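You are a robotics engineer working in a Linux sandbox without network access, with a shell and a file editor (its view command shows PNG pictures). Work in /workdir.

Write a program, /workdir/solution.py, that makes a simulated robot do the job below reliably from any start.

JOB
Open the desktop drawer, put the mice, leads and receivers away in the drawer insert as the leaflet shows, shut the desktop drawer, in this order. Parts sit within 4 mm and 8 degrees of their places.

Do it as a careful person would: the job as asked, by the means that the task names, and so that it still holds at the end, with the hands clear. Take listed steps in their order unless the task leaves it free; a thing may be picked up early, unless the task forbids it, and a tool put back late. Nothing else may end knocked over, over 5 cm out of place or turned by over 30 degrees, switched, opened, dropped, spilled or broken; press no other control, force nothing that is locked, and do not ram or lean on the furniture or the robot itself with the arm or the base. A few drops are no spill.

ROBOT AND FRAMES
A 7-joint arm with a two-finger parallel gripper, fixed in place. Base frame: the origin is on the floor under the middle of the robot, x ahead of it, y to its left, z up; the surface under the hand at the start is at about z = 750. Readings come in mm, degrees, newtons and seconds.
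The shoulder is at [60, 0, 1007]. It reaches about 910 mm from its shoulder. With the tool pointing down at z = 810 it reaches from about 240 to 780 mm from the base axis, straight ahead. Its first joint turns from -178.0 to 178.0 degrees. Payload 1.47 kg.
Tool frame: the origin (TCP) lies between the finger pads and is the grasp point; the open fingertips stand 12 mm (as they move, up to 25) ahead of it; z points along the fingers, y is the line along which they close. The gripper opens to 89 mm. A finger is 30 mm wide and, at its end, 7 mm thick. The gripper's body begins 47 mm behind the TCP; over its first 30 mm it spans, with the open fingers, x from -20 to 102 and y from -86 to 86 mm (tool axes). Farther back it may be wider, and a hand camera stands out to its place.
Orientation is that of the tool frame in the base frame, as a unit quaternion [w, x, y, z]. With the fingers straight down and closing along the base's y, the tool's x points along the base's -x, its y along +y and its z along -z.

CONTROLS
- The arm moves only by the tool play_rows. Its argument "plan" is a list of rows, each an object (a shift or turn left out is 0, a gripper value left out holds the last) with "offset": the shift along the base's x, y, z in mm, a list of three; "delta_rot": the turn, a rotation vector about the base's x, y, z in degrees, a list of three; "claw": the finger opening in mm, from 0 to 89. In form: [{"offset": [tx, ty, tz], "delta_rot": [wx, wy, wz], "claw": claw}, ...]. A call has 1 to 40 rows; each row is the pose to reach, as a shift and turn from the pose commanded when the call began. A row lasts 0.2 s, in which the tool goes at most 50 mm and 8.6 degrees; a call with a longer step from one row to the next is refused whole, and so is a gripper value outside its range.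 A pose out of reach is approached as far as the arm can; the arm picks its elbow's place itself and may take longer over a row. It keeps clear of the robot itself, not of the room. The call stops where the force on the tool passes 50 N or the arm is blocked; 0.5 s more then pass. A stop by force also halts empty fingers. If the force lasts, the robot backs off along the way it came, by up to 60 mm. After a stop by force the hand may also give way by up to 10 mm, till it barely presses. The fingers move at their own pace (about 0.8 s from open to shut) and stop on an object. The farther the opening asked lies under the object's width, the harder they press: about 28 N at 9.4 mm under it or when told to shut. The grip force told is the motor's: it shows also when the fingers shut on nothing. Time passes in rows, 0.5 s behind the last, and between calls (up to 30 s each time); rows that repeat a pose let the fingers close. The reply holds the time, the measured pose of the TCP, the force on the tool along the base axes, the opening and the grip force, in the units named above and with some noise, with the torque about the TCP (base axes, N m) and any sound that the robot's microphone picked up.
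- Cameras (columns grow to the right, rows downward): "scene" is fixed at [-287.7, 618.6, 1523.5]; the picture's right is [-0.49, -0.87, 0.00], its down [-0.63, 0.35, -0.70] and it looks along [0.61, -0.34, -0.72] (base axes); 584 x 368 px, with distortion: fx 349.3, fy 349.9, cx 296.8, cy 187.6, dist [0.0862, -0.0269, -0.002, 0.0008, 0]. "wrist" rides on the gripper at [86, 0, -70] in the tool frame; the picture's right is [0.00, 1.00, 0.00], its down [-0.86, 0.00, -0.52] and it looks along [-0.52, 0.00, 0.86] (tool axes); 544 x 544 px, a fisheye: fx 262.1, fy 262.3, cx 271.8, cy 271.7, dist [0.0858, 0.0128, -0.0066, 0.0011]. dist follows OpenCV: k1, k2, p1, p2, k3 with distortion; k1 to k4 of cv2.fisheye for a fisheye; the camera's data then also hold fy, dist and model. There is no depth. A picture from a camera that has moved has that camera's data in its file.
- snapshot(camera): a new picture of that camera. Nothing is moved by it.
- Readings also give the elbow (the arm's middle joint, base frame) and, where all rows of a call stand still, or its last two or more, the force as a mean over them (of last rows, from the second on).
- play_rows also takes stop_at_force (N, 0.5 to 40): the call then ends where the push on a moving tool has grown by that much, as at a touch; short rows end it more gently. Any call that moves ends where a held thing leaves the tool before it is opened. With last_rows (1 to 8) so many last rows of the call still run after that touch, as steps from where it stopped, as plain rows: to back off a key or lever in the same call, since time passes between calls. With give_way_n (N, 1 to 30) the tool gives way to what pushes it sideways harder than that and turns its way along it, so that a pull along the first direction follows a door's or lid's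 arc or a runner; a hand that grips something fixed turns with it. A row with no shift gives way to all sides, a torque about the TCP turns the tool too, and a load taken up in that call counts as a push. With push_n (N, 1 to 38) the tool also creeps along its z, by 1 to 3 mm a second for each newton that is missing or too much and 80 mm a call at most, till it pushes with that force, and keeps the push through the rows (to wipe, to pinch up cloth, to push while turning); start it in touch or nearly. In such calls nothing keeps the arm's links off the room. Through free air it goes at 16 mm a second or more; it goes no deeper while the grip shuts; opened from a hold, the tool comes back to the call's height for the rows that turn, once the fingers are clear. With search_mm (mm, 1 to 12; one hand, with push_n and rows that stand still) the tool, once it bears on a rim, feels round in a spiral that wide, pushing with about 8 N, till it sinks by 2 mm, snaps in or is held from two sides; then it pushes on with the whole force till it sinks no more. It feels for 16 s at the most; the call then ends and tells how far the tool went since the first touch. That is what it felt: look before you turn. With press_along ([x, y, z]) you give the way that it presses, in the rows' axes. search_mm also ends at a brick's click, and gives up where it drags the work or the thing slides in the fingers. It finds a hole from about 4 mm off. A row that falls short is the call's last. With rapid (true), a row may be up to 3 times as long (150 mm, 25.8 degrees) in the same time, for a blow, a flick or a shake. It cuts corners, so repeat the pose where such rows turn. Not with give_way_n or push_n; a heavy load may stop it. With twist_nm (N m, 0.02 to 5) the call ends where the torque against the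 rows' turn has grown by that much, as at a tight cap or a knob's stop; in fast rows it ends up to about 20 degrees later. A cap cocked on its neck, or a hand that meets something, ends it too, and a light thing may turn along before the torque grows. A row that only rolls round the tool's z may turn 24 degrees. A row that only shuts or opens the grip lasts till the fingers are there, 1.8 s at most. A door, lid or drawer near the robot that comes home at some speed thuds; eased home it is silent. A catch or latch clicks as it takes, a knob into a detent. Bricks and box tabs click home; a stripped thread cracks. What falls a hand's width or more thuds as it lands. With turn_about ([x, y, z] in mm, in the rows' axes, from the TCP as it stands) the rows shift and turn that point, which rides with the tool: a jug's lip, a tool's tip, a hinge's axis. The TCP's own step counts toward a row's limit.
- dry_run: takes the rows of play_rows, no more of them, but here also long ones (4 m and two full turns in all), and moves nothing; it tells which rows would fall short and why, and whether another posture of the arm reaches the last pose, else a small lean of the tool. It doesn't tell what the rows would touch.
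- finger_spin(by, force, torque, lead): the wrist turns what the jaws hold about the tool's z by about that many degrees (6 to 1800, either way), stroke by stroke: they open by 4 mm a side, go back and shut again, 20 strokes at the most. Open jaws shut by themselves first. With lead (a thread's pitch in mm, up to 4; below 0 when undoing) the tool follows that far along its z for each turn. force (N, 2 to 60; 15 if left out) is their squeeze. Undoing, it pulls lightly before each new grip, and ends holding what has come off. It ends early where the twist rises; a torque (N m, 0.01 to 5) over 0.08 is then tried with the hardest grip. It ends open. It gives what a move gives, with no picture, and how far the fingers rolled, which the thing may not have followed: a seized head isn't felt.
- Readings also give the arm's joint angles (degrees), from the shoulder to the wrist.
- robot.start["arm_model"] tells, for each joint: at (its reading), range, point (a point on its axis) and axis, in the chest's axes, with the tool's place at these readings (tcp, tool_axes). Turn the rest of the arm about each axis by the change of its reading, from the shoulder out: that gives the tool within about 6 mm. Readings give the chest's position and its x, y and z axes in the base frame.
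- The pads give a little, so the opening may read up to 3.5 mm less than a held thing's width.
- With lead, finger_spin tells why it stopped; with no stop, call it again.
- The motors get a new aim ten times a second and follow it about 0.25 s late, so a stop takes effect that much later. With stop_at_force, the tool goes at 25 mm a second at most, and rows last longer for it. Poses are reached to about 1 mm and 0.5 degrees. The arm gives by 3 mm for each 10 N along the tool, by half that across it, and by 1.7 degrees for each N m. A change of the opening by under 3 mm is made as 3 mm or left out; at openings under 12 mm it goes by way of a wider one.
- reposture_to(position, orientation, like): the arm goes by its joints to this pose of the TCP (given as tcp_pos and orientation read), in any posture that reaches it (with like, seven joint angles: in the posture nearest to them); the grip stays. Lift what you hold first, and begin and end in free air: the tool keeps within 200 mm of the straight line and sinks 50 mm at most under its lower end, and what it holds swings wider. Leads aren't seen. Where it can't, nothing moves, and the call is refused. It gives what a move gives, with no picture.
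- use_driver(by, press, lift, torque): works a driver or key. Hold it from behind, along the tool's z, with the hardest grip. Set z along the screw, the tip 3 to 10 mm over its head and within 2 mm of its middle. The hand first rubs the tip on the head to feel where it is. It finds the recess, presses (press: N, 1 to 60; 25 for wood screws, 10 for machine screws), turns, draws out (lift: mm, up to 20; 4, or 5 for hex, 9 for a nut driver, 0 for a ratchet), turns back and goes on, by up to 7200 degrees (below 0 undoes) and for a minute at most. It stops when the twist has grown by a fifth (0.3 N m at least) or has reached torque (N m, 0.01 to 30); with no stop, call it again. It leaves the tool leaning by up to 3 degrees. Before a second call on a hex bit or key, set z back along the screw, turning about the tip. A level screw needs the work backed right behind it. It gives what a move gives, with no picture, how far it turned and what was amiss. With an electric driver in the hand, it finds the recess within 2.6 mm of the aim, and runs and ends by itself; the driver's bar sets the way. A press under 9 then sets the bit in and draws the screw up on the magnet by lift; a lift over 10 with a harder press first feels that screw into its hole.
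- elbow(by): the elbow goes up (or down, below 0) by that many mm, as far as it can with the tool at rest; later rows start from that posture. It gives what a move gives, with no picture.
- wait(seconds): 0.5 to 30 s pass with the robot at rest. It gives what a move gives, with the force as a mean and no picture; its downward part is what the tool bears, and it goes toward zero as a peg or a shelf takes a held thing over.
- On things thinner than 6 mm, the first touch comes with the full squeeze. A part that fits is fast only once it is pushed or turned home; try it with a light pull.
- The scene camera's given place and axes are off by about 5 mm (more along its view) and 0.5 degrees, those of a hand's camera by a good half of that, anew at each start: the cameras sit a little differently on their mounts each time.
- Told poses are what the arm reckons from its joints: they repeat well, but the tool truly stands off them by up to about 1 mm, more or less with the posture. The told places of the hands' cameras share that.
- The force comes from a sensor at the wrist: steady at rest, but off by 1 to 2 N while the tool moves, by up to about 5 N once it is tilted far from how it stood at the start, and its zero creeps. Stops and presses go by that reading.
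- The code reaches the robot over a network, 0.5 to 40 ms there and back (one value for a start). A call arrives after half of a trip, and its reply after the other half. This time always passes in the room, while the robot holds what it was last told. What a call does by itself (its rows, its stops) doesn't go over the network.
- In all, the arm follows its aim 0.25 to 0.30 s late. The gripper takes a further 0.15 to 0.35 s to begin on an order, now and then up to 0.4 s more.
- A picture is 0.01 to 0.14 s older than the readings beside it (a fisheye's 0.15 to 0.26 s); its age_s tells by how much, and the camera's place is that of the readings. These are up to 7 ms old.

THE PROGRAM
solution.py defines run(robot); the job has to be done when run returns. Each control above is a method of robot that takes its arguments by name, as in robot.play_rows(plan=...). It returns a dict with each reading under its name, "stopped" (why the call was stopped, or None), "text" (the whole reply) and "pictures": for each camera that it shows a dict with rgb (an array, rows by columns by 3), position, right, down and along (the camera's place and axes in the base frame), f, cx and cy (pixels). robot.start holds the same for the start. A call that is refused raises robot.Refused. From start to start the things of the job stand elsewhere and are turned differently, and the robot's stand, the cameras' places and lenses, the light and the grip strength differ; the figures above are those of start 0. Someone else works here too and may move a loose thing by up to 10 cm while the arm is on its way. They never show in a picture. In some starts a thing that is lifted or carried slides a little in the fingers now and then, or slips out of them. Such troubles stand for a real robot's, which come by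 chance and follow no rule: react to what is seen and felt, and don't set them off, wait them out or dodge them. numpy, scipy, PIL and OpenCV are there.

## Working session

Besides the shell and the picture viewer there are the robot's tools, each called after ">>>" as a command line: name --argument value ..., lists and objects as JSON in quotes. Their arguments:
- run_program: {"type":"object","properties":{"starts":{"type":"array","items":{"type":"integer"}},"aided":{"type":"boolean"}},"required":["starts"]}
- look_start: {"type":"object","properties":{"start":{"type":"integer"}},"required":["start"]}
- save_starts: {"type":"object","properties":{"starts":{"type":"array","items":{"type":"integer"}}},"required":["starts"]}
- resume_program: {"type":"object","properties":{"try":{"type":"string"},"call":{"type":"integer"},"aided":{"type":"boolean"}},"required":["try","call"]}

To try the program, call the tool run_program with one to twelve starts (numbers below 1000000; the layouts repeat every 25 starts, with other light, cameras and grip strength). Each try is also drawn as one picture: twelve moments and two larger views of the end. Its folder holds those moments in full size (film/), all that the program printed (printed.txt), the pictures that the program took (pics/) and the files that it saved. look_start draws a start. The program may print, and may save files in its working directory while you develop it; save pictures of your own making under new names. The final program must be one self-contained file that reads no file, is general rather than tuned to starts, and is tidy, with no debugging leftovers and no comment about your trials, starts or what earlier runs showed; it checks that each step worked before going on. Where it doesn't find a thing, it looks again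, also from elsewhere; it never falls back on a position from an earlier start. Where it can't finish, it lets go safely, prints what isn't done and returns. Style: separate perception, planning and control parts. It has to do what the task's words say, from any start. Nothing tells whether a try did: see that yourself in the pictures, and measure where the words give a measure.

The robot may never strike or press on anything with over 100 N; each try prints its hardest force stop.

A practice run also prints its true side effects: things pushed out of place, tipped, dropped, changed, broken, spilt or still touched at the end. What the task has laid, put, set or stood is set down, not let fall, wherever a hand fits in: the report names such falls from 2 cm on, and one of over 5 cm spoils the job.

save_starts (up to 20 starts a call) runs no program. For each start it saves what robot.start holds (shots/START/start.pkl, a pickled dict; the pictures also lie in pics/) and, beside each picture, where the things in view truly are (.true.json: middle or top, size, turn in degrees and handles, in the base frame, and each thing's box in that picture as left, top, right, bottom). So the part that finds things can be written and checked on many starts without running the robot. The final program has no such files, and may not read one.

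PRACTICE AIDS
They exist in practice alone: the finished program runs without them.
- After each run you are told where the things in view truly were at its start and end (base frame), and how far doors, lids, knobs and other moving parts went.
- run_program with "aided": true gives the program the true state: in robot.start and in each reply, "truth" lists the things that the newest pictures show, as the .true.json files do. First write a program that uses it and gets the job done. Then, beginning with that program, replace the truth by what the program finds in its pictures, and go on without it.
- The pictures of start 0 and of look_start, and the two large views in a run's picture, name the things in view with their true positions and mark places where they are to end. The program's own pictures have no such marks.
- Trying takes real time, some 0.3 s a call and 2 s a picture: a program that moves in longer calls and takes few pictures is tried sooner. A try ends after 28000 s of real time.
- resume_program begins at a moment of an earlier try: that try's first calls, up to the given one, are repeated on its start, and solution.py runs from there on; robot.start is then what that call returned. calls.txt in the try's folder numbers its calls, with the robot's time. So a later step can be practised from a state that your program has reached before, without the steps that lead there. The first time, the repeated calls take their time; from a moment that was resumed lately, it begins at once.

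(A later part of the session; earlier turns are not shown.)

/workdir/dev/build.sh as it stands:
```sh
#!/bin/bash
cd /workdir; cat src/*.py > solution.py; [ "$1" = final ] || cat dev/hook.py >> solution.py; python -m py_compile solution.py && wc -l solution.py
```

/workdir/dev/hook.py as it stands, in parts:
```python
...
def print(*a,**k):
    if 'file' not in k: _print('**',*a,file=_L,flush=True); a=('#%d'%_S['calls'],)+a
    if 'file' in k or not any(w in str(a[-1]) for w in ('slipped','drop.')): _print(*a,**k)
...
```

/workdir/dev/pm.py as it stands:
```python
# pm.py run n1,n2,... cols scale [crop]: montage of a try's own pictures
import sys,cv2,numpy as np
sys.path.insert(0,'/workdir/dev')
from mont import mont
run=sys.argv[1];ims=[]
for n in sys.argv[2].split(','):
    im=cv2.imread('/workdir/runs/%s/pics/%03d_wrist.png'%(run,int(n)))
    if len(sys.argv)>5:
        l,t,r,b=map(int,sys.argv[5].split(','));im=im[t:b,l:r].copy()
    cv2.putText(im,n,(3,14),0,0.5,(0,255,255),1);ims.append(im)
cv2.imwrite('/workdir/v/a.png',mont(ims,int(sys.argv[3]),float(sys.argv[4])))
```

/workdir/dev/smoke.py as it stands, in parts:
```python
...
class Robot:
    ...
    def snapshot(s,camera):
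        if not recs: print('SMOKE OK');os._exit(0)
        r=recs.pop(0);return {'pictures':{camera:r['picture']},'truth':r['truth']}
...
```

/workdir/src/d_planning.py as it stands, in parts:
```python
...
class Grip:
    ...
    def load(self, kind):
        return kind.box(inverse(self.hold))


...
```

View /workdir/runs/049_start421/film.png

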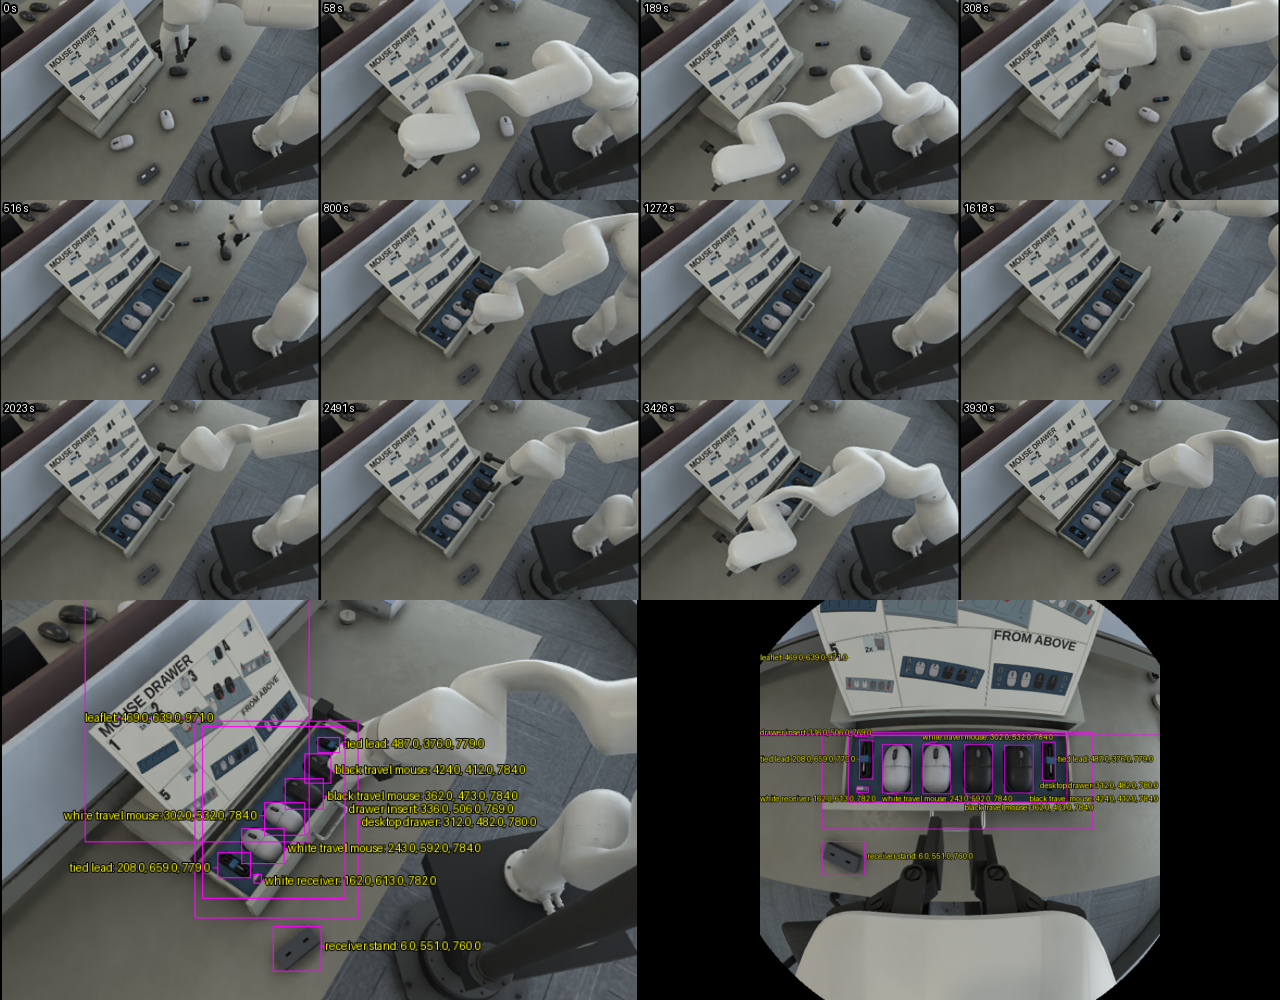

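```bash
cd /workdir && python dev/pm.py 049_start421 345,351,358,367,372,376,387,391,403,415 5 0.48; sed -n '331,375p' runs/049_start421/calls.txt | awk '{printf "%s:%s%s ", $1,$2,($4=="play_rows"?"":$4)}'; cat src/d_planning.py | sed -n 1,400p
```

```text
331:729.4snapshot 332:730.8 333:734.0 334:735.5 335:735.6snapshot 336:737.2 337:740.0 338:741.8 339:742.9 340:744.5 341:747.9 342:749.5 343:752.6 344:754.2 345:756.4 346:756.4snapshot 347:759.0 348:760.6 349:760.6snapshot 350:764.5 351:766.1 352:766.1snapshot 353:767.0elbow 354:770.0 355:770.0snapshot 356:773.0 357:773.0snapshot 358:786.7 359:789.3 360:790.8 361:790.9snapshot 362:792.5 363:795.3 364:796.8 365:798.2 366:799.7 367:802.7 368:804.3 369:807.1 370:808.6 371:810.6 372:810.6snapshot 373:813.2 374:814.8 375:814.8snapshot 

# ======================================================================================
# Planning
# ======================================================================================

SHOULDER = np.array([60.0, 0.0, 1007.0])
WRIST_BEHIND_TCP, WRIST_OFFSET = 247.0, 76.0
MAX_STRETCH = 640.0       # from the shoulder to the wrist
MAX_WRIST_ROLL = 166.0    # of the last joint
MAST_BEARING = 102.0      # farther to the left, the mast on the robot's stand is in the forearm's way
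MAST_SWIVEL = 30.0        # of the elbow, to get round the mast
FINGER_PLAY = 14.0        # by so much the fingers open wider than what they go for
LOOK_HEIGHT = 55.0        # from so far above its grip the hand looks at a thing
HOVER = 22.0              # so far over the insert a thing is held while its place is looked at
CARRY_HEIGHT = 45.0       # a load is lifted by so much, to pass over what lies on the desk
LEAST_ROOM = 2.0          # round the hand at a grip
HEADROOM = 100.0          # so far up the way has to be free from a grip


def pointing_down(azimuth, lean=0.0):
    """A tool orientation with the camera on the azimuth's side, raised by the lean."""
    return turn(z=azimuth) @ turn(x=180) @ turn(y=lean)


def wrist_of(tool):
    return tool[:3, 3] - WRIST_BEHIND_TCP * tool[:3, 2] - SHOULDER


def wrist_roll(tool):
    """The last joint's angle at this tool pose, with the elbow up."""
    return wrap(bearing(wrist_of(tool)) - bearing(tool[:3, 0]))


def stretch(tool):
    wrist = wrist_of(tool)
    outward = unit(wrist * (1, 1, 0))
    outward = unit(outward - tool[:3, 2] * (outward @ tool[:3, 2]))
    return float(np.linalg.norm(wrist - WRIST_OFFSET * outward))


def leans_far(tool):
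    return tool[2, 2] > -0.8


def unleaned(tool):
    """The pose itself or, if the hand leans far in it, that of the upright hand."""
    return shift(*tool[:3, 3]) @ pointing_down(bearing(tool[:3, 0])) if leans_far(tool) else tool


def within_reach(tool):
    if not 150 < stretch(tool) < MAX_STRETCH:
        return False
    if leans_far(tool):
        *_, elbow, twist, _, roll = joints_for(tool, swivel_for(tool))
        return elbow < 160 and abs(twist) < 95 and abs(roll) < MAX_WRIST_ROLL - 6
    return abs(wrist_roll(tool) + swivel_for(tool)) < MAX_WRIST_ROLL


def past_mast(tool):
    """By how many degrees the wrist is farther to the left than it can be with the elbow up."""
    return max(bearing(wrist_of(tool)) - MAST_BEARING, 0)


def swivel_for(tool):
    return MAST_SWIVEL if past_mast(tool) else 0


def joints_for(tool, swivel):
    """Rough joint angles for a tool pose, with the elbow up or swivelled so far to the right."""
    upper_arm, forearm = 297.7, 351.2
    wrist, length = wrist_of(tool), min(stretch(tool), MAX_STRETCH)
    lean = np.degrees(np.arctan2(tool[:3, 2] @ unit(wrist * (1, 1, 0)), -tool[2, 2]))
    rise = np.arcsin(np.clip((wrist[2] - WRIST_OFFSET * np.sin(np.radians(lean))) / length, -1, 1))
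    spread = np.arccos((upper_arm ** 2 + length ** 2 - forearm ** 2) / (2 * upper_arm * length))
    bend = np.arccos((upper_arm ** 2 + forearm ** 2 - length ** 2) / (2 * upper_arm * forearm))
    shoulder, elbow = 79.8 - np.degrees(rise + spread), 202.9 - np.degrees(bend)
    upper = turn(*unit(wrist) * swivel) @ turn(z=bearing(wrist)) @ turn(y=shoulder)
    hand = inverse(upper @ turn(y=elbow)) @ tool @ turn(z=180)
    first = euler_angles(upper) if swivel else (bearing(wrist), shoulder, 0)
    if swivel or abs(hand[1, 2]) > 0.5:
        return [*first, elbow, *euler_angles(hand)]
    return [*first, elbow, 0, 180 - shoulder - elbow - lean, wrist_roll(tool)]


@functools.lru_cache(maxsize=None)
def hand_points(opening):
    """Points on the hand. The fingers' points come first; their count is given too."""
    fingers = np.vstack([box.surface(8) for box in finger_boxes(opening)])
    rest = np.vstack([box.surface(14) for box in (HAND_BODY, *HAND_FITTINGS)])
    return np.vstack([fingers, rest]), len(fingers)


def least_distance(points, boxes, enough=30.0):
    """The distance between the points and the nearest box, told exactly up to enough."""
    middle = points.mean(0)
    radius = np.linalg.norm(points - middle, axis=1).max()
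    near = [box for box in boxes if box.distance(middle) < radius + enough]
    return min([enough] + [float(box.distance(points).min()) for box in near])


class Room:
    """What the hand has to keep clear of: obstacles, and floors that it may come close to."""

    def __init__(self, world):
        *walls, insert = world.cabinet.boxes()
        self.cabinet = world.cabinet
        self.obstacles = walls + [thing.box for thing in world.things()]
        self.floors = [insert, Box((-2000, 2000), (-2000, 2000), (0, DESK_HEIGHT))]

    def clearance(self, tool, opening, load=None, touched=()):
        """The room left round the hand and round its load, a box in the tool frame.

        The load may brush along the touched obstacles.
        """
        points, count = hand_points(round(opening))
        fingers, rest = np.split(apply(tool, points), [count])
        lowest = fingers[fingers[:, 2] < fingers[:, 2].min() + 15]
        rooms = [least_distance(rest, self.obstacles + self.floors) - 3,
                 least_distance(fingers, self.obstacles),
                 3 * least_distance(lowest, self.floors) + 5]
        if load:
            points = apply(tool, load.surface(10))
            rooms += [least_distance(points, [box for box in self.obstacles if box not in touched]),
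                      least_distance(points, self.floors) + 7]
        return min(rooms)

    def way_out(self, tool, opening, load=None):
        """Poses that lead from a grip to where the way up is free, and the room left on the way.

        From under the drawer's handle a load is drawn forward. Empty fingers pass along the thing,
        and go back along themselves where one of them is under it.
        """
        if not (within_reach(tool) and within_reach(raised(tool, HEADROOM))):
            return None, 0.0
        at_grip = self.clearance(tool, opening)
        if at_grip < LEAST_ROOM:
            return None, 0.0
        points = apply(tool, load.surface(10)) if load else None
        touched = [box for box in self.obstacles if load and least_distance(points, [box], 5) < LEAST_ROOM]
        forward, along = -self.cabinet.pose[:3, 1], unit(tool[:3, 0] * (1, 1, 0))
        sidestep = shift(*35 * (forward if load else along * np.sign(along @ forward)))
        ways = [[tool], [tool, raised(tool, 5), sidestep @ raised(tool, 5)]]
        for way in [[tool, tool @ shift(z=-45)]] if abs(tool[2, 1]) > 0.5 and not load else ways:
            room = at_grip
            for pose in way[1:] + [raised(way[-1], height) for height in np.linspace(20, HEADROOM, 5)]:
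                room = min(room, self.clearance(pose, opening, load, touched))
                if room < LEAST_ROOM:
                    break
            else:
                return way, room
        return None, 0.0

    def ways(self, tool, transfer):
        """The ways out from the transfer's grip at this pose, with empty fingers and with the load."""
        grip = transfer.grip
        return [self.way_out(tool, grip.opening, load)[0] for load in (None, grip.load(transfer.thing.kind))]

    def route(self, start, goal, roll_now, opening, load=None):
        """Legs that lead up from start, across as low as is safe, and down to goal."""
        before, after = unleaned(start), unleaned(goal)
        roll = roll_now + wrap(wrist_roll(before) - roll_now)
        swing = wrap(bearing(wrist_of(after)) - bearing(wrist_of(before))) - (wrist_roll(after) - roll)
        low, high = sorted((start[2, 3], goal[2, 3]))
        for level in np.arange(min(low + HEADROOM - LOOK_HEIGHT, high), high + 300, 15):
            first, second, third, last = (raised(pose, max(level - pose[2, 3], 0))
                                          for pose in (start, before, after, goal))
            across = [Leg(first, second), Leg(second, third, swing), Leg(third, last)]
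            if all(self.is_free(leg, 12, opening, load) for leg in across):
                return [Leg(start, first), *across, Leg(last, goal)]
        return None

    def is_free(self, leg, margin, opening, load=None):
        count = 2 + int(max(np.linalg.norm(leg.way) / 15, leg.angle / 8))
        return all(self.clearance(leg.at(share), opening, load) > margin
                   for share in np.linspace(0, 1, count))

    def hides(self, tool, point):
        """Whether the drawer's front stands between the hand's camera and the point."""
        return bool(self.cabinet.front_box().grown(4).hides(apply(tool, CAMERA), np.array([point]))[0])


class Leg:
    """A straight move on which the tool swings about the vertical by a given angle."""

    def __init__(self, start, goal, swing=None):
        if swing is None:
            swing = wrap(bearing(goal[:3, 0]) - bearing(start[:3, 0]))
        self.start, self.swing = start, swing
        self.way = goal[:3, 3] - start[:3, 3]
        self.tilt = difference(start, turn(z=-swing) @ goal)[1]
        self.angle = abs(swing) + np.linalg.norm(self.tilt)

    def at(self, share):
        pose = turn(z=share * self.swing) @ turn(*share * self.tilt) @ self.start
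        pose[:3, 3] = self.start[:3, 3] + share * self.way
        return pose

    def rows(self, step):
        """Poses at most step mm and 8 degrees apart, setting off and arriving gently."""
        rows = max(np.linalg.norm(self.way) / step, self.angle / 8)
        if rows < 0.005:
            return []
        paces = np.r_[1 / 3, 2 / 3, np.ones(max(int(np.ceil(rows)) - 2, 0)), 2 / 3, 1 / 3]
        return [self.at(share) for share in np.cumsum(paces) / paces.sum()]


@dataclass(eq=False)
class Grip:
    hold: np.ndarray      # the tool in the thing's frame, once the fingers are shut
    approach: np.ndarray  # the same before; the fingers may come aslant and right the thing
    width: float
    opening: float
    cost: float

    def load(self, kind):
        return kind.box(inverse(self.hold))


def grip_at(kind, azimuth, lean=0, aside=0, slant=0, lift=0, skew=0, up=(0, 0, 1)):
    """A grip with the fingertips' middle so far aside, towards the camera, of the thing's middle.

    Lean, slant and skew turn the hand about its y, x and z from upright; up is in the thing's frame.
    """
    width = kind.size[0 if azimuth % 180 else 1]
    cost = abs(lean) / 6 + abs(aside) / 5 + abs(slant) / 2 + lift + abs(skew) / 4 + 10 * (azimuth % 180 == 0)
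    x, y, z = apply(turn(z=-azimuth), up)
    roll, lean = np.degrees(np.arctan2(-y, z)), lean - np.degrees(np.arcsin(x))
    height = kind.grip_height + lift + FINGER_HALF_WIDTH * abs(np.sin(np.radians(lean)))
    middle = turn(z=azimuth) @ shift(z=kind.size[2] / 2)
    tips = shift(aside, 0, height - kind.size[2] / 2)
    tool = pointing_down(0, lean) @ shift(z=-fingertip_reach(width))
    askew = middle @ turn(x=roll) @ turn(z=skew)
    span = max(width, 2 * np.abs(apply(inverse(askew), kind.body)[:, 1]).max() - 2)
    return Grip(middle @ tips @ tool, askew @ tips @ turn(x=slant) @ tool, width,
                min(span + FINGER_PLAY, FULL_OPENING), cost)


@functools.lru_cache(maxsize=32)
def grips_for(kind, up=None):
    """The ways to take a thing from above, plainest first. For one that is astray, up is given."""
    small = kind.name == RECEIVER.name
    azimuths = (90, -90, 0, 180) if kind is LEAD or up and kind.size[1] < FULL_OPENING else (90, -90)
    if up:
        shares = (0, 0.2) if kind in MICE else (0, 0.2, 0.4)  # a mouse's dome gives no hold
        lifts = np.multiply(shares, kind.size[2] - kind.grip_height)
        more = [(0, 9, -9) if small else (0, 12, -12, 24, -24), (0, 12, -12), lifts,
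                (0, 22, -22) if small else [0], [up]]
    else:
        more = [] if small else [(0, 11, -11), (0, 9, -9)]
    choices = itertools.product(azimuths, (0, 10, -10, 18, -18, 28), *more)
    return sorted((grip_at(kind, *choice) for choice in choices), key=lambda grip: grip.cost)


@functools.lru_cache(maxsize=None)
def rightings_for(kind):
    """Grips on a fallen thing, each with a pose in its frame in which it stands or tips upright."""
    def tipped(rotation, y=0):
        pose = shift(y=y) @ turn(*rotation) @ shift(z=-kind.size[2] / 2)
        return raised(pose, -kind.box(pose).surface()[:, 2].min())

    if kind in LYING_RECEIVERS:
        return [(grip_at(kind, -90, lean=52, aside=-1.3), tipped((90, 0, 0)))]
    if kind in (*MICE_ON_BACK, LEAD_ON_BACK):  # end over end, to come down where it lay
        aside, ahead = (-30, 35) if kind is LEAD_ON_BACK else (-15, 39)
        return [(grip_at(kind, -90 * end, lean=60, aside=aside), tipped((118 * end, 0, 0), ahead * end))
                for end in (1, -1)]
    lift, angle = (9, 45) if kind is LEAD_ON_SIDE else (0, 38)
    return [(grip_at(kind, azimuth, lift=lift), tipped((0, -angle, 0))) for azimuth in (90, -90)]


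def can_reach_to_right(kind, pose):
    return any(within_reach(pose @ grip.approach) and within_reach(pose @ tipped @ grip.hold)
               for grip, tipped in rightings_for(kind))


@dataclass(eq=False)
class Transfer:
    thing: Thing
    grip: Grip
    goal: np.ndarray
    cost: float
    place: Place = None  # if the goal is in the insert


def grips_on(world, thing):
    return grips_for(thing.kind, tuple(thing.pose[2, :3].round(3)) if thing in world.astray() else None)


def penalty(room, kind, tool, grip, straight=False):
    """The cost of having the hand with its load at this pose; infinite where it can't be."""
    way, spare = room.way_out(tool, grip.opening, grip.load(kind))
    if way is None or straight and len(way) > 1 or room.way_out(tool, grip.opening)[0] is None:
        return np.inf
    return max(12 - spare, 0) / 2 + max(abs(wrist_roll(tool)) - 140, 0) / 10 + past_mast(tool) / 5


def plan_transfer(world, thing, goal, place=None, grips=None):
    """The best way to take the thing and put it at the goal, or None."""
    room, best, least = Room(world.without(thing)), None, np.inf
    for grip in grips or grips_on(world, thing):
        if grip.cost >= least:
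            break
        if not within_reach(thing.pose @ grip.approach):
            continue
        if place and room.hides(raised(goal @ grip.hold, place.depth + HOVER), goal[:3, 3]):
            continue
        cost = grip.cost + penalty(room, thing.kind, goal @ grip.hold, grip, bool(place))
        if cost < least:
            cost += penalty(room, thing.kind, thing.pose @ grip.approach, grip)
            if cost < least:
                best, least = Transfer(thing, grip, goal, cost + gap(thing.pose, goal)[0] / 150, place), cost
    return best


def cheapest(transfers):
    return min(filter(None, transfers), key=lambda transfer: transfer.cost, default=None)


def plan_stowing(world, thing):
    """The best way to put the thing into an empty place, or first to stand it up; or None."""
    def goal(place):
        pose = world.pose_of(place)
        about_face = thing.kind is RECEIVER and pose[:3, 0] @ thing.pose[:3, 0] < 0
        return pose @ END_FOR_END if about_face else pose

    if thing.kind.standing:
        return cheapest(plan_transfer(world, thing, thing.pose @ tipped, grips=[grip])
                        for grip, tipped in rightings_for(thing.kind))
    return cheapest(plan_transfer(world, thing, goal(place), place)
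                    for place in world.empty_places(thing.kind))


def can_be_stowed(world, thing, pose):
    """Whether, with the drawer open, the thing or its riders can go from this pose to the insert."""
    parts = world.moved(thing, pose)
    earlier = STOWING_ORDER[:STOWING_ORDER.index(thing.kind)] if thing.kind in (*MICE, LEAD) else ()
    rest = [other for other in world.without(thing).loose if other.kind not in earlier]
    then = replace(world, loose=rest + parts).with_drawer_at(DRAWER_TRAVEL)
    return all(plan_stowing(then, part) for part in parts if part.kind is not STAND)


def is_usable(grip, thing, room):
    return penalty(room, thing.kind, thing.pose @ grip.approach, grip) < np.inf


def usable_grips(world, thing, most):
    """The plainest grips by which the thing can be taken from where it is."""
    room = Room(world.without(thing))
    usable = (grip for grip in grips_on(world, thing) if is_usable(grip, thing, room))
    return list(itertools.islice(usable, most))


def plan_parking(world, thing, away_from=()):
    """A way to put the thing elsewhere on the desk, from where it can be stowed; or None."""
    grips = usable_grips(world, thing, 30)
    for spot in itertools.islice(parking_spots(world, thing, away_from), 60 if grips else 0):
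        transfer = plan_transfer(world, thing, spot, grips=grips)
        if transfer and can_be_stowed(world, thing, spot):
            return transfer
    return None


def hinderers(world, thing, others):
    """The fewest of these others that would have to go for the thing to be gripped."""
    rooms = [(other, Room(world.with_only(other, *world.riders(other)))) for other in others
             if other is not thing and gap(other.pose, thing.pose)[0] < 250]
    return min(([other for other, room in rooms if not is_usable(grip, thing, room)]
                for grip in usable_grips(world.with_only(thing), thing, 24)), key=len, default=[])


def plan_making_room(world, things):
    """A way to park one of the things or, if none can be, one that hinders that; or None."""
    things = [thing for thing in world.movable() if {thing, *world.riders(thing)} & set(things)]
    plans = itertools.chain((plan_parking(world, thing) for thing in things),
                            (plan_parking(world, other, [thing]) for thing in things
                             for other in hinderers(world, thing, world.movable())))
    return next(filter(None, plans), None)


def place_to_empty(world, things):
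    """A place whose content hinders gripping one of the things, and can be taken out; or None."""
    seated = {Thing(place.kind, world.pose_of(place)): place for place in world.places if place.filled}
    unpacked = world.with_only(*world.loose, *seated)
    return next((seated[other] for thing in things for other in hinderers(world, thing, seated)
                 if usable_grips(unpacked, other, 1)), None)


@dataclass
class Drag:
    tool: np.ndarray  # with the fingertips on the thing's shoulders
    way: np.ndarray
    opening: float


def plan_drag(world, thing):
    """A way to lay the fingertips on the thing and draw it into the open; or None."""
    rest, body = world.without(thing), apply(thing.pose, thing.kind.body)
    room, opening = Room(rest), 0.75 * np.ptp(thing.kind.body[:, 0])
    top = shift(*thing.middle[:2], body[:, 2].max() - 2)
```

View /workdir/v/a.png

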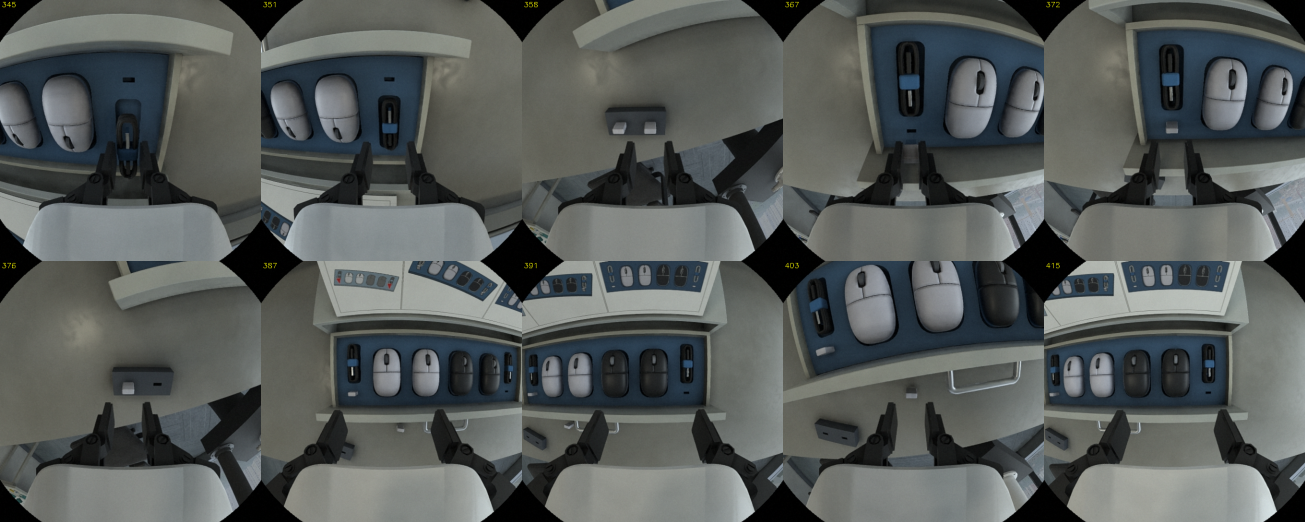

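```bash
cd /workdir && sed -n 400,490p src/d_planning.py; cat > solution.py <<'E'
import cv2
def run(robot):
    s=robot.start
    print(s['text'][:700])
    r=robot.snapshot(camera='wrist')
    for t in r.get('truth') or []:
        if 'receiver' in t['name'] or 'insert' in t['name']: print(t['name'],t['centre'],t['yaw'],t['tilt'])
E
```

```text
    top = shift(*thing.middle[:2], body[:, 2].max() - 2)

    def crowding(way):
        return sum(np.maximum(20 - box.distance(body + way), 0).mean() ** 2 for box in room.obstacles)

    def gives_grip(way):
        moved = Thing(thing.kind, shift(*way) @ thing.pose)
        return bool(usable_grips(replace(rest, loose=rest.loose + [moved]), moved, 1))

    inside = world.cabinet.contains(thing.middle)  # there a pull to the back only takes the drawer along
    ways = [world.cabinet.pose[:3, :2] @ heading * length for heading in COMPASS for length in (25, 40)
            if not (inside and heading[1] > 0.1)]
    ways = sorted((way for way in ways if max(crowding(way / 2), crowding(way)) < crowding(0)), key=crowding)
    for way in sorted(ways[:8], key=lambda way: not gives_grip(way)):
        for lean, azimuth in itertools.product((0, 15, -15), (90, -90)):
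            tool = (top @ pointing_down(bearing(thing.pose[:3, 0]) + azimuth, lean)
                    @ shift(z=-fingertip_reach(opening)))
            ends = raised(tool, 12), shift(*way) @ tool  # on the way down it may touch a neighbour
            if all(len(room.way_out(end, opening)[0] or ()) == 1 for end in ends):
                return Drag(tool, way, opening)
    return None


def blocks_drawer(cabinet, thing):
    return least_distance(thing.box.surface(10), drawer_sweep(cabinet)) < 6


def in_the_way(world):
    """The things that the drawer would push, or that couldn't be stowed once it is open."""
    things = [thing for thing in world.movable() if thing.on_desk]
    return ([thing for thing in things if blocks_drawer(world.cabinet, thing)]
            or [thing for thing in things if not can_be_stowed(world, thing, thing.pose)])


def handle_grip(cabinet):
    """The tool pose for the drawer's handle, leaning away from the front panel."""
    side = 0 if abs(wrist_roll(cabinet.pose @ shift(*HANDLE) @ pointing_down(0))) < 90 else 180
    return cabinet.drawer @ shift(*HANDLE) @ turn(x=20) @ pointing_down(side) @ shift(z=-12)


def drawer_sweep(cabinet):
    """The room that the drawer, its handle and the hand on it take up on their way out."""
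    reach = DRAWER_TRAVEL - HANDLE[1]
    return [Box((-HALF_FRONT, HALF_FRONT), (-DRAWER_TRAVEL, 20), (0, CABINET_TOP), cabinet.pose),
            Box((-53, 53), (-reach - 6, 0), (46, 62), cabinet.pose),
            Box((-16, 16), (-reach - 45, 0), (33, 100), cabinet.pose)]


def parking_spots(world, thing, away_from):
    """Free poses on the desk, out of the drawer's way, the handiest first."""
    cabinet = world.cabinet
    here = inverse(cabinet.pose) @ thing.pose
    yaws = [0, 90, -90, 45, -45] if thing.kind.standing else [0, 90, -90]
    if thing.kind is STAND:
        yaws = [bearing(here[:3, 0])]
    _, (front, _) = DESK_STRIP
    spots = grid(np.arange(-500, 501, 20), np.arange(front + 35, 0, 15), yaws)
    radii = np.linalg.norm((apply(cabinet.pose, spots * (1, 1, 0)) - SHOULDER)[:, :2], axis=1)
    costs = (np.linalg.norm(spots[:, :2] - here[:2, 3], axis=1) + 1.5 * np.abs(spots[:, 2])
             + 3 * np.maximum(np.abs(radii - 480) - 150, 0) + 2 * np.maximum(front + 90 - spots[:, 1], 0))
    outline = thing.kind.box().surface(15)
    taken = [other.box.grown(24) for other in world.without(thing).loose]
    taken += [other.box.grown(70) for other in away_from] + [box.grown(14) for box in drawer_sweep(cabinet)]
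    taken.append(Box((-HALF_FRONT - 50, HALF_FRONT + 50), (-DRAWER_TRAVEL, 260), (0, 100), cabinet.pose))
    offered = [(*here[:2, 3], bearing(here[:3, 0]))] if thing.on_desk else []
    for spot in spots[np.argsort(costs)]:
        if any(np.hypot(*spot[:2] - other[:2]) < 26 and abs(spot[2] - other[2]) < 20 for other in offered):
            continue
        local = shift(*spot[:2]) @ turn(z=spot[2])
        pose = cabinet.pose @ local
        points = apply(pose, outline)
        if (apply(local, outline)[:, 1].min() > front + 12 and not past_mast(pose)
                and least_distance(points, taken) > 0
                and world.is_bare(points[thing.box.distance(points) > 25])
                and (not thing.kind.standing or can_reach_to_right(thing.kind, pose))):
            offered.append(spot)
            yield pose


def vantage(cabinet, x, y, height, lean):
    """A pose from which the camera looks down on the desk, with the cabinet at the picture's top."""
    pose = cabinet.pose @ shift(x, y, height) @ pointing_down(90, lean)
    while past_mast(pose):
        pose = shift(*SHOULDER) @ turn(z=-2) @ shift(*-SHOULDER) @ pose
    inward = shift(*unit((SHOULDER - pose[:3, 3]) * (1, 1, 0)) * 10)
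    while stretch(pose) > MAX_STRETCH - 20:
        pose = inward @ pose
    return pose
```

>>> resume_program --try "049_start412" --call 316 --aided true

```text
start 412: the program ran to its end; ended at 658 s after 1 calls; force stops 0; side effects: none; picture: runs/050_start412/film.png
truly, at the start (base frame, mm): desktop drawer middle [603.0, 419.0, 780.0], slid to 0.0 (shut 0.0, open 165.0); white travel mouse middle [87.0, 565.0, 766.0], turned 157.0 degrees; white travel mouse middle [307.0, 326.0, 766.0], turned 96.0 degrees; black travel mouse middle [587.0, -27.0, 766.0], turned 110.0 degrees; black travel mouse middle [687.0, 86.0, 766.0], turned 56.0 degrees; tied lead middle [462.0, 232.0, 758.0], turned 46.0 degrees; white receiver middle [197.0, 417.0, 775.0], turned -28.0 degrees; tied lead middle [559.0, 237.0, 758.0], turned -14.0 degrees; white receiver middle [236.0, 397.0, 775.0], turned -28.0 degrees
truly, at the end (base frame, mm): desktop drawer middle [486.0, 302.0, 780.0], slid to 164.8 (shut 0.0, open 165.0); white travel mouse middle [477.0, 354.0, 784.0], turned -45.0 degrees; white travel mouse middle [418.0, 413.0, 784.0], turned -45.0 degrees; black travel mouse middle [536.0, 294.0, 784.0], turned -45.0 degrees; black travel mouse middle [596.0, 235.0, 784.0], turned -45.0 degrees; tied lead middle [381.0, 478.0, 779.0], turned -45.0 degrees; white receiver middle [620.0, 145.0, 793.0], turned -45.0 degrees; tied lead middle [661.0, 199.0, 779.0], turned -45.0 degrees; drawer insert middle [511.0, 327.0, 769.0], turned -45.0 degrees; leaflet middle [646.0, 462.0, 971.0], turned -45.0 degrees
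truly, parts that move: desktop drawer slides from 0 (shut) to 165 (open) mm: 0 at the start, 0 to 165 on the way, 164.8 at the end
t: 657.6
tcp_pos: [621.2, 144.9, 835.0]
orientation: [-0.003, 0.925, 0.379, 0.003]
force: [-0.1, 0.2, 0.2]
torque: [-0.03, -0.05, 0.0]
gripper_width: 4.0
grasp_force: 0.0
joint angles: [7.1, 29.3, 8.4, 100.1, -4.8, 50.7, -27.1]
elbow: [246.0, 31.1, 1236.9]
joints allow a turn about the tool's z of: [240.0, -180.0]
chest position: [0.0, 0.2, 1007.0]
chest axes: [[1.0, 0.0, 0.0], [0.0, 1.0, 0.0], [0.0, 0.0, 1.0]]
stopped in row 4: the force on the tool changed by as much as was asked; the commanded pose now lies on the row's line, as far along as the tool got
white receiver [620.0, 145.0, 793.0] -45.0 1
white receiver [337.0, 433.0, 782.0] -45.0 0
drawer insert [511.0, 327.0, 769.0] -45.0 0
```

```bash
cd /workdir && dev/build.sh final; for f in runs/*/log.txt; do grep -H "fit_held receiver" $f; done | python3 -c "
import sys,re,numpy as np
n=0;big=[]
for l in sys.stdin:
    m=re.search(r'runs/(\S+)/log.*prior err \[(.*?)\]',l)
    if not m: continue
    e=np.array(m.group(2).split(),float);n+=1
    if abs(e[2])>2 or abs(e[1])>1.8: big.append((m.group(1),e[:3]))
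print(n,len(big))
for b in big: print(*b)
" | tail -40; echo; for f in runs/*/log.txt; do grep -H "feel_in receiver" $f; done | awk '{print $4,$6}' | sort | uniq -c | sort -k1nr | head -20; echo; for f in runs/*/log.txt; do grep -H "fit_held \(lead\|white\|black\)" $f; done | python3 -c "
import sys,re,numpy as np
n=0;big=[]
for l in sys.stdin:
    m=re.search(r'runs/(\S+)/log.*fit_held (\w+).*prior err \[(.*?)\]',l)
    if not m or m.group(1)[:3] in ('045','047','048'): continue
    e=np.array(m.group(3).split(),float);n+=1
    if abs(e[2])>2.5 or abs(e[1])>3: big.append((m.group(1),m.group(2),e[:3],e[5]))
print(n,len(big))
for b in big: print(*b)
" | tail -30
```

```text
2422 solution.py
111 16
034_start101 [ 0.1  2.1 -1. ]
047_start313 [-0.5 -1.2  6.5]
047_start313 [ 0.1 -1.   2.7]
047_start313 [ 0.   3.  -0.1]
047_start316 [ 0.  -0.7  7.5]
047_start316 [ 0.4 -0.5  3.2]
047_start318 [-0.4  0.9  3.3]
047_start318 [-0.3  2.7 -0.1]
047_start318 [-0.1  0.9  6.6]
048_start313 [-0.4 -2.2  4.3]
048_start313 [-0.4 -2.9  0.1]
048_start313 [-0.3 -1.1  2.6]
048_start316 [ 0.  -1.7  4.3]
048_start316 [ 0.2 -3.7  4.2]
048_start316 [ 0.4 -3.5 -0.4]
048_start319 [1.5 1.9 4.1]

     81 True 1
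     14 True 3
     10 False 1
      2 True 7
      1 True 2
      1 True 5

294 16
012_start0 lead [0.1 0.5 3.4] -0.0
014_start16 white [-0.   0.6  3.4] 0.1
019_start22 white [-0.2  0.2  3.1] -3.0
021_start103 black [-1.2  2.2  4.4] 3.2
023_start100 lead [-0.   3.7  6.1] 0.4
023_start100 lead [0.4 3.3 6.6] -0.5
030_start105 black [-0.5  0.6  5.8] -0.0
030_start109 white [0.1 1.6 4.6] 0.1
030_start109 black [0.3 2.7 2.9] 1.1
034_start103 white [-0.7  1.9  5.8] -0.8
034_start105 black [0.2 1.2 4. ] 0.0
041_start138 lead [-0.5  0.8  2.9] -0.1
041_start169 white [-0.4  1.4  3.6] 0.2
041_start5035 white [0.1 1.  2.8] 0.1
041_start5035 white [-0.2  0.8  3.2] 0.4
041_start5039 black [0.4 0.9 3.8] -0.0
```

```bash
cd /workdir && for f in runs/*/log.txt; do grep -H "feel_in receiver" $f; done | sed -E 's#runs/([0-9]+)_start([0-9]+)/log.txt: *feel_in receiver#\1 \2#; s/probes//' | awk '$1>=30' | sed -E 's/ +/ /g; s/True/T/; s/False/F/; s/ at//' | paste - - - | cut -c1-150; python - <<'E'
# first-probe outcome in the two unaided batches, from call counts between the hover picture and the next picture
import os,glob,cv2,json,numpy as np
for run in sorted(glob.glob('runs/044_*')+glob.glob('runs/049_*')):
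    calls=[l.split() for l in open(run+'/calls.txt')]
    idx=[i for i,c in enumerate(calls) if c[3]=='snapshot']
    pics=sorted({int(f.split('_')[0]) for f in os.listdir(run+'/pics')})[1:]
    out=[]
    for k,(i,p) in enumerate(zip(idx,pics)):
        f=f'{run}/pics/{p:03d}_wrist.png'
        if not os.path.exists(f) or k+1>=len(idx): continue
        j=json.load(open(f[:-3]+'json'))
        if 880<j['position'][2]<935 and j['along'][2]<-0.6:
            im=cv2.imread(f).astype(int)
            # fingers 16 mm apart and blue ahead
            row=im[330].mean(-1); 
            if im[255:275,235:255].mean((0,1))[0]>im[255:275,235:255].mean((0,1))[2]+20 and row[246:252].mean()<45 and row[292:298].mean()<45 and row[266:278].mean()>32 and row[222:226].mean()>row[246:252].mean():
                out.append((p,idx[k+1]-i-1))
    print(run[5:],out)
E
```

```text
030 104 T 1 [-0. -0.3 -0.2]	030 105 T 3 [-0.7 -0. -0.7]	030 105 T 1 [ 0.1 -0.3 -0.2]
030 106 T 1 [-0.2 0.5 -0.6]	030 106 T 1 [ 0.1 -0.3 -0.6]	030 108 T 1 [-0. 0.2 -0.1]
030 108 T 1 [ 0.4 0.2 -0.2]	030 110 T 1 [ 0.4 0.3 -0.3]	030 110 T 1 [ 0.4 0.3 -0.5]
030 111 T 1 [-0.2 -0.2 -0.4]	030 111 T 1 [ 0.1 0.6 -0.5]	030 112 T 1 [ 0.2 0.2 -0.5]
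030 112 T 3 [-0.6 0.1 -0.6]	030 113 T 1 [-0.1 -0.2 -0.6]	030 113 T 1 [ 0.2 0.5 -0.1]
030 114 T 3 [-0.3 0.5 -1.6]	030 114 T 1 [ 0.5 0.2 -0.2]	030 115 T 1 [ 0.2 -0.3 -0.3]
030 115 T 1 [-0. -0. -0.1]	030 116 T 1 [ 0.2 -0.1 4.8]	030 116 T 1 [0.3 0.1 0.1]
031 117 T 1 [ 0.2 -0.2 -0.1]	031 117 T 1 [ 0.2 0.3 -0.6]	031 118 T 1 [ 0.2 -0.1 -0.9]
031 118 T 1 [ 0.2 -0.1 -0.7]	031 120 T 1 [ 0.2 0.2 -0.3]	031 120 T 1 [ 0.3 -0.1 -0.5]
031 121 T 1 [0.2 0.4 0. ]	031 121 T 1 [ 0.1 0.1 -0.7]	031 123 T 1 [-0. 0.2 0. ]
031 123 T 1 [0.6 0.1 0.1]	031 124 T 1 [ 0.3 -0.1 -0. ]	031 124 T 3 [-0.8 -0. -1. ]
032 100 T 1 [ 0.4 -0.2 -0.1]	032 100 T 1 [ 0.4 0.1 -0.7]	032 116 T 1 [ 0.2 0.1 -0.5]
032 116 T 1 [ 0.3 0.1 -0.1]	034 101 T 1 [ 0. 0. -0.4]	034 101 T 1 [0.3 0.1 0.7]
034 103 T 1 [ 0.1 0.1 -0.5]	034 103 T 1 [0.1 0.1 0. ]	034 105 T 1 [ 0.2 -0.2 -0. ]
034 105 T 1 [ 0.3 0.3 -1.1]	034 108 T 3 [-0.1 0.2 -0.4]	034 108 T 1 [-0. 0.5 -0.4]
041 138 T 1 [ 0.3 -0.4 0.4]	041 138 T 1 [ 0.5 -0.1 0.1]	041 165 T 1 [ 0.2 -0.1 0.1]
041 165 T 1 [ 0.1 0.2 -0.1]	041 5035 T 1 [ 0.5 -0.2 -0.4]	041 5035 T 1 [ 0.2 -0.1 -0. ]
041 5039 T 1 [ 0.3 -0. -0. ]	041 5039 T 1 [ 0.1 -0.3 -0.4]	042 111 T 1 [ 0.4 0. -0.3]
042 111 T 1 [ 0. -0.2 -0.4]	045 310 T 3 [-0.1 -0.4 -0.2]	045 310 T 3 [-0.2 -0.4 -1.2]
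045 316 T 1 [ 0.7 -0.1 -0.1]	045 316 T 1 [ 0.3 -0.2 -0.3]	045 321 T 1 [ 0.1 0.2 -0.5]
045 321 T 1 [ 0.1 0.1 -0.8]	046 310 T 1 [ 0.2 -0. -0.5]	046 310 T 3 [-0.7 -0.2 -1.1]
047 313 F 1 [-0.1 0.2 16.2]	047 313 T 1 [0. 0.2 0.3]	047 313 F 1 [ 0.6 0.1 14. ]
047 313 T 1 [0.2 0.1 0. ]	047 316 F 1 [-0.3 0.1 7.1]	047 316 T 1 [-0. 0. 0.3]
047 316 T 1 [-0.2 0.3 3.7]	047 318 F 1 [ 0.9 0.2 14.9]	047 318 T 1 [-0. -0.1 -0.1]
047 318 F 1 [0.5 0. 7.3]	047 318 T 1 [ 0.4 -0. 0.1]	048 313 F 1 [-0.4 0.1 15.5]
048 313 T 1 [ 0.5 -0.4 0. ]	048 313 F 1 [ 1.3 0. 12.1]	048 313 T 1 [-0.3 0.2 0. ]
048 316 F 1 [-0. -0.1 15.2]	048 316 T 1 [ 0. -0.2 -0.2]	048 316 F 1 [-0.1 0. 15.6]
048 316 T 1 [0.3 0.4 0.1]	048 319 T 1 [0.2 0. 1.8]	048 319 F 1 [ 0. -0.1 15.5]
048 319 T 1 [ 0.1 -0.1 -0. ]		
044_start300 []
044_start301 [(269, 4), (395, 4)]
044_start302 [(276, 4), (294, 4)]
044_start303 [(276, 4), (295, 8)]
044_start304 []
044_start305 []
044_start306 [(287, 4), (305, 4)]
044_start307 []
044_start308 [(260, 4), (278, 4)]
044_start309 []
044_start310 []
044_start311 [(247, 4), (265, 4)]
049_start412 []
049_start413 [(262, 4), (282, 4)]
049_start414 [(221, 4)]
049_start415 []
049_start416 [(223, 4)]
049_start417 [(342, 4), (361, 4)]
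049_start418 [(283, 5)]
049_start419 [(372, 5), (378, 4), (528, 4)]
049_start420 []
049_start421 []
049_start422 [(490, 5), (496, 4)]
049_start423 [(274, 4), (292, 4)]
```

```bash
cd /workdir && cat > solution.py <<'E'
def run(robot):
    s=robot.start
    print(s['t'],s['tcp_pos'],s['orientation'],s['gripper_width'],s['grasp_force'],s['text'][s['text'].find('chest axes')+65:][:400])
    for k in range(2):
        r=robot.snapshot(camera='scene');r2=robot.snapshot(camera='wrist')
        for t in (r.get('truth') or [])+(r2.get('truth') or []):
            if 'white receiver' in t['name']: print(r['t'],t['name'],t['centre'],t['yaw'],t['tilt'])
        robot.wait(seconds=0.5)
E
grep -c "left the tool" runs/*/log.txt | grep -v ":0" | tr '\n' ' ' | sed 's#runs/##g; s#/log.txt##g'; grep -h "left the tool" runs/04[1-5]*/log.txt | cut -c1-330 | head -3
```

```text
012_start0:1 014_start16:2 014_start2:1 016_start2:3 019_start22:1 021_start103:2 030_start104:1 030_start105:3 030_start109:3 030_start115:4 030_start116:1 031_start118:1 031_start120:1 031_start121:3 031_start123:2 031_start124:1 032_start116:3 034_start100:1 034_start103:1 034_start105:4 034_start108:4 041_start111:10 041_start138:4 041_start169:5 041_start5035:2 041_start5039:2 042_start111:1 045_start316:1 048_start313:2 048_start316:4 048_start319:1 #426 t923 shut_on<take<carry_out<carry_out<make_room<rescue 3 [499.5 367.1 822.5] e[-2.3 10.3 12.4] w 0.0 g 23.2 F [0.1, 0.2, 1.1] j [ 45  24  -3 115 -18  31  11] stopped in row 3: the held thing left the tool; the commanded pose is now the measured one 
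#451 t989 shut_on<take<carry_out<carry_out<make_room<rescue 3 [473.  340.2 822. ] e[-3.3  9.1 11.6] w 0.0 g 21.5 F [-2.2, 0.1, 4.2] j [ 46  18  -5 124 -19  28  11] stopped in row 3: the held thing left the tool; the commanded pose is now the measured one 
#511 t1153 play<feel<creep<take<carry_out<carry_out 3 [489.3 352.  826.5] e[-3.8  4.8  1.1] w 0.0 g 22.3 F [-0.6, 1.0, 0.2] j [ 56  21 -15 120  -9  28  -1] stopped in row 3: the held thing left the tool; the commanded pose is now the measured one 
```

>>> resume_program --try "049_start421" --call 367 --aided true

```text
start 421: the program crashed; ended at 803 s after 2 calls; force stops 0; side effects: wd receiver on the floor; picture: runs/051_start421/film.png
truly, at the start (base frame, mm): desktop drawer middle [426.0, 596.0, 780.0], slid to 0.0 (shut 0.0, open 165.0); white travel mouse middle [163.0, 645.0, 766.0], turned 6.0 degrees; white travel mouse middle [230.0, 424.0, 766.0], turned -87.0 degrees; black travel mouse middle [498.0, 305.0, 766.0], turned 173.0 degrees; black travel mouse middle [567.0, 14.0, 766.0], turned -98.0 degrees; tied lead middle [687.0, 235.0, 758.0], turned -7.0 degrees; white receiver middle [-4.0, 571.0, 775.0], turned -64.0 degrees; tied lead middle [307.0, 235.0, 758.0], turned 177.0 degrees; white receiver middle [16.0, 532.0, 775.0], turned -64.0 degrees; leaflet middle [469.0, 639.0, 971.0], turned -45.0 degrees
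truly, at the end (base frame, mm): desktop drawer middle [310.0, 479.0, 780.0], slid to 164.7 (shut 0.0, open 165.0); white travel mouse middle [242.0, 590.0, 784.0], turned -45.0 degrees; white travel mouse middle [300.0, 531.0, 784.0], turned -45.0 degrees; black travel mouse middle [420.0, 411.0, 784.0], turned -45.0 degrees; black travel mouse middle [360.0, 471.0, 784.0], turned -45.0 degrees; tied lead middle [206.0, 658.0, 779.0], turned -44.0 degrees; white receiver middle [-159.0, 229.0, 34.0], turned 142.0 degrees; tied lead middle [484.0, 375.0, 779.0], turned -45.0 degrees; white receiver middle [161.0, 611.0, 782.0], turned -45.0 degrees; drawer insert middle [335.0, 504.0, 769.0], turned -45.0 degrees; leaflet middle [469.0, 639.0, 971.0], turned -45.0 degrees; receiver stand middle [6.0, 551.0, 760.0], turned -64.0 degrees
truly, parts that move: desktop drawer slides from 0 (shut) to 165 (open) mm: 0 at the start, 0 to 165 on the way, 164.7 at the end
802.7 [365.6, 367.0, 905.1] [-0.034, 0.93, 0.357, 0.08] 4.3 0.0 topped in row 12: the held thing left the tool; the commanded pose is now the measured one
Traceback (most recent call last):
  File "solution.py", line 7, in run
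    if 'white receiver' in t['name']: print(r['t'],t['name'],t['centre'],t['yaw'],t['tilt'])
                                            ~^^^^^
KeyError: 't'
```

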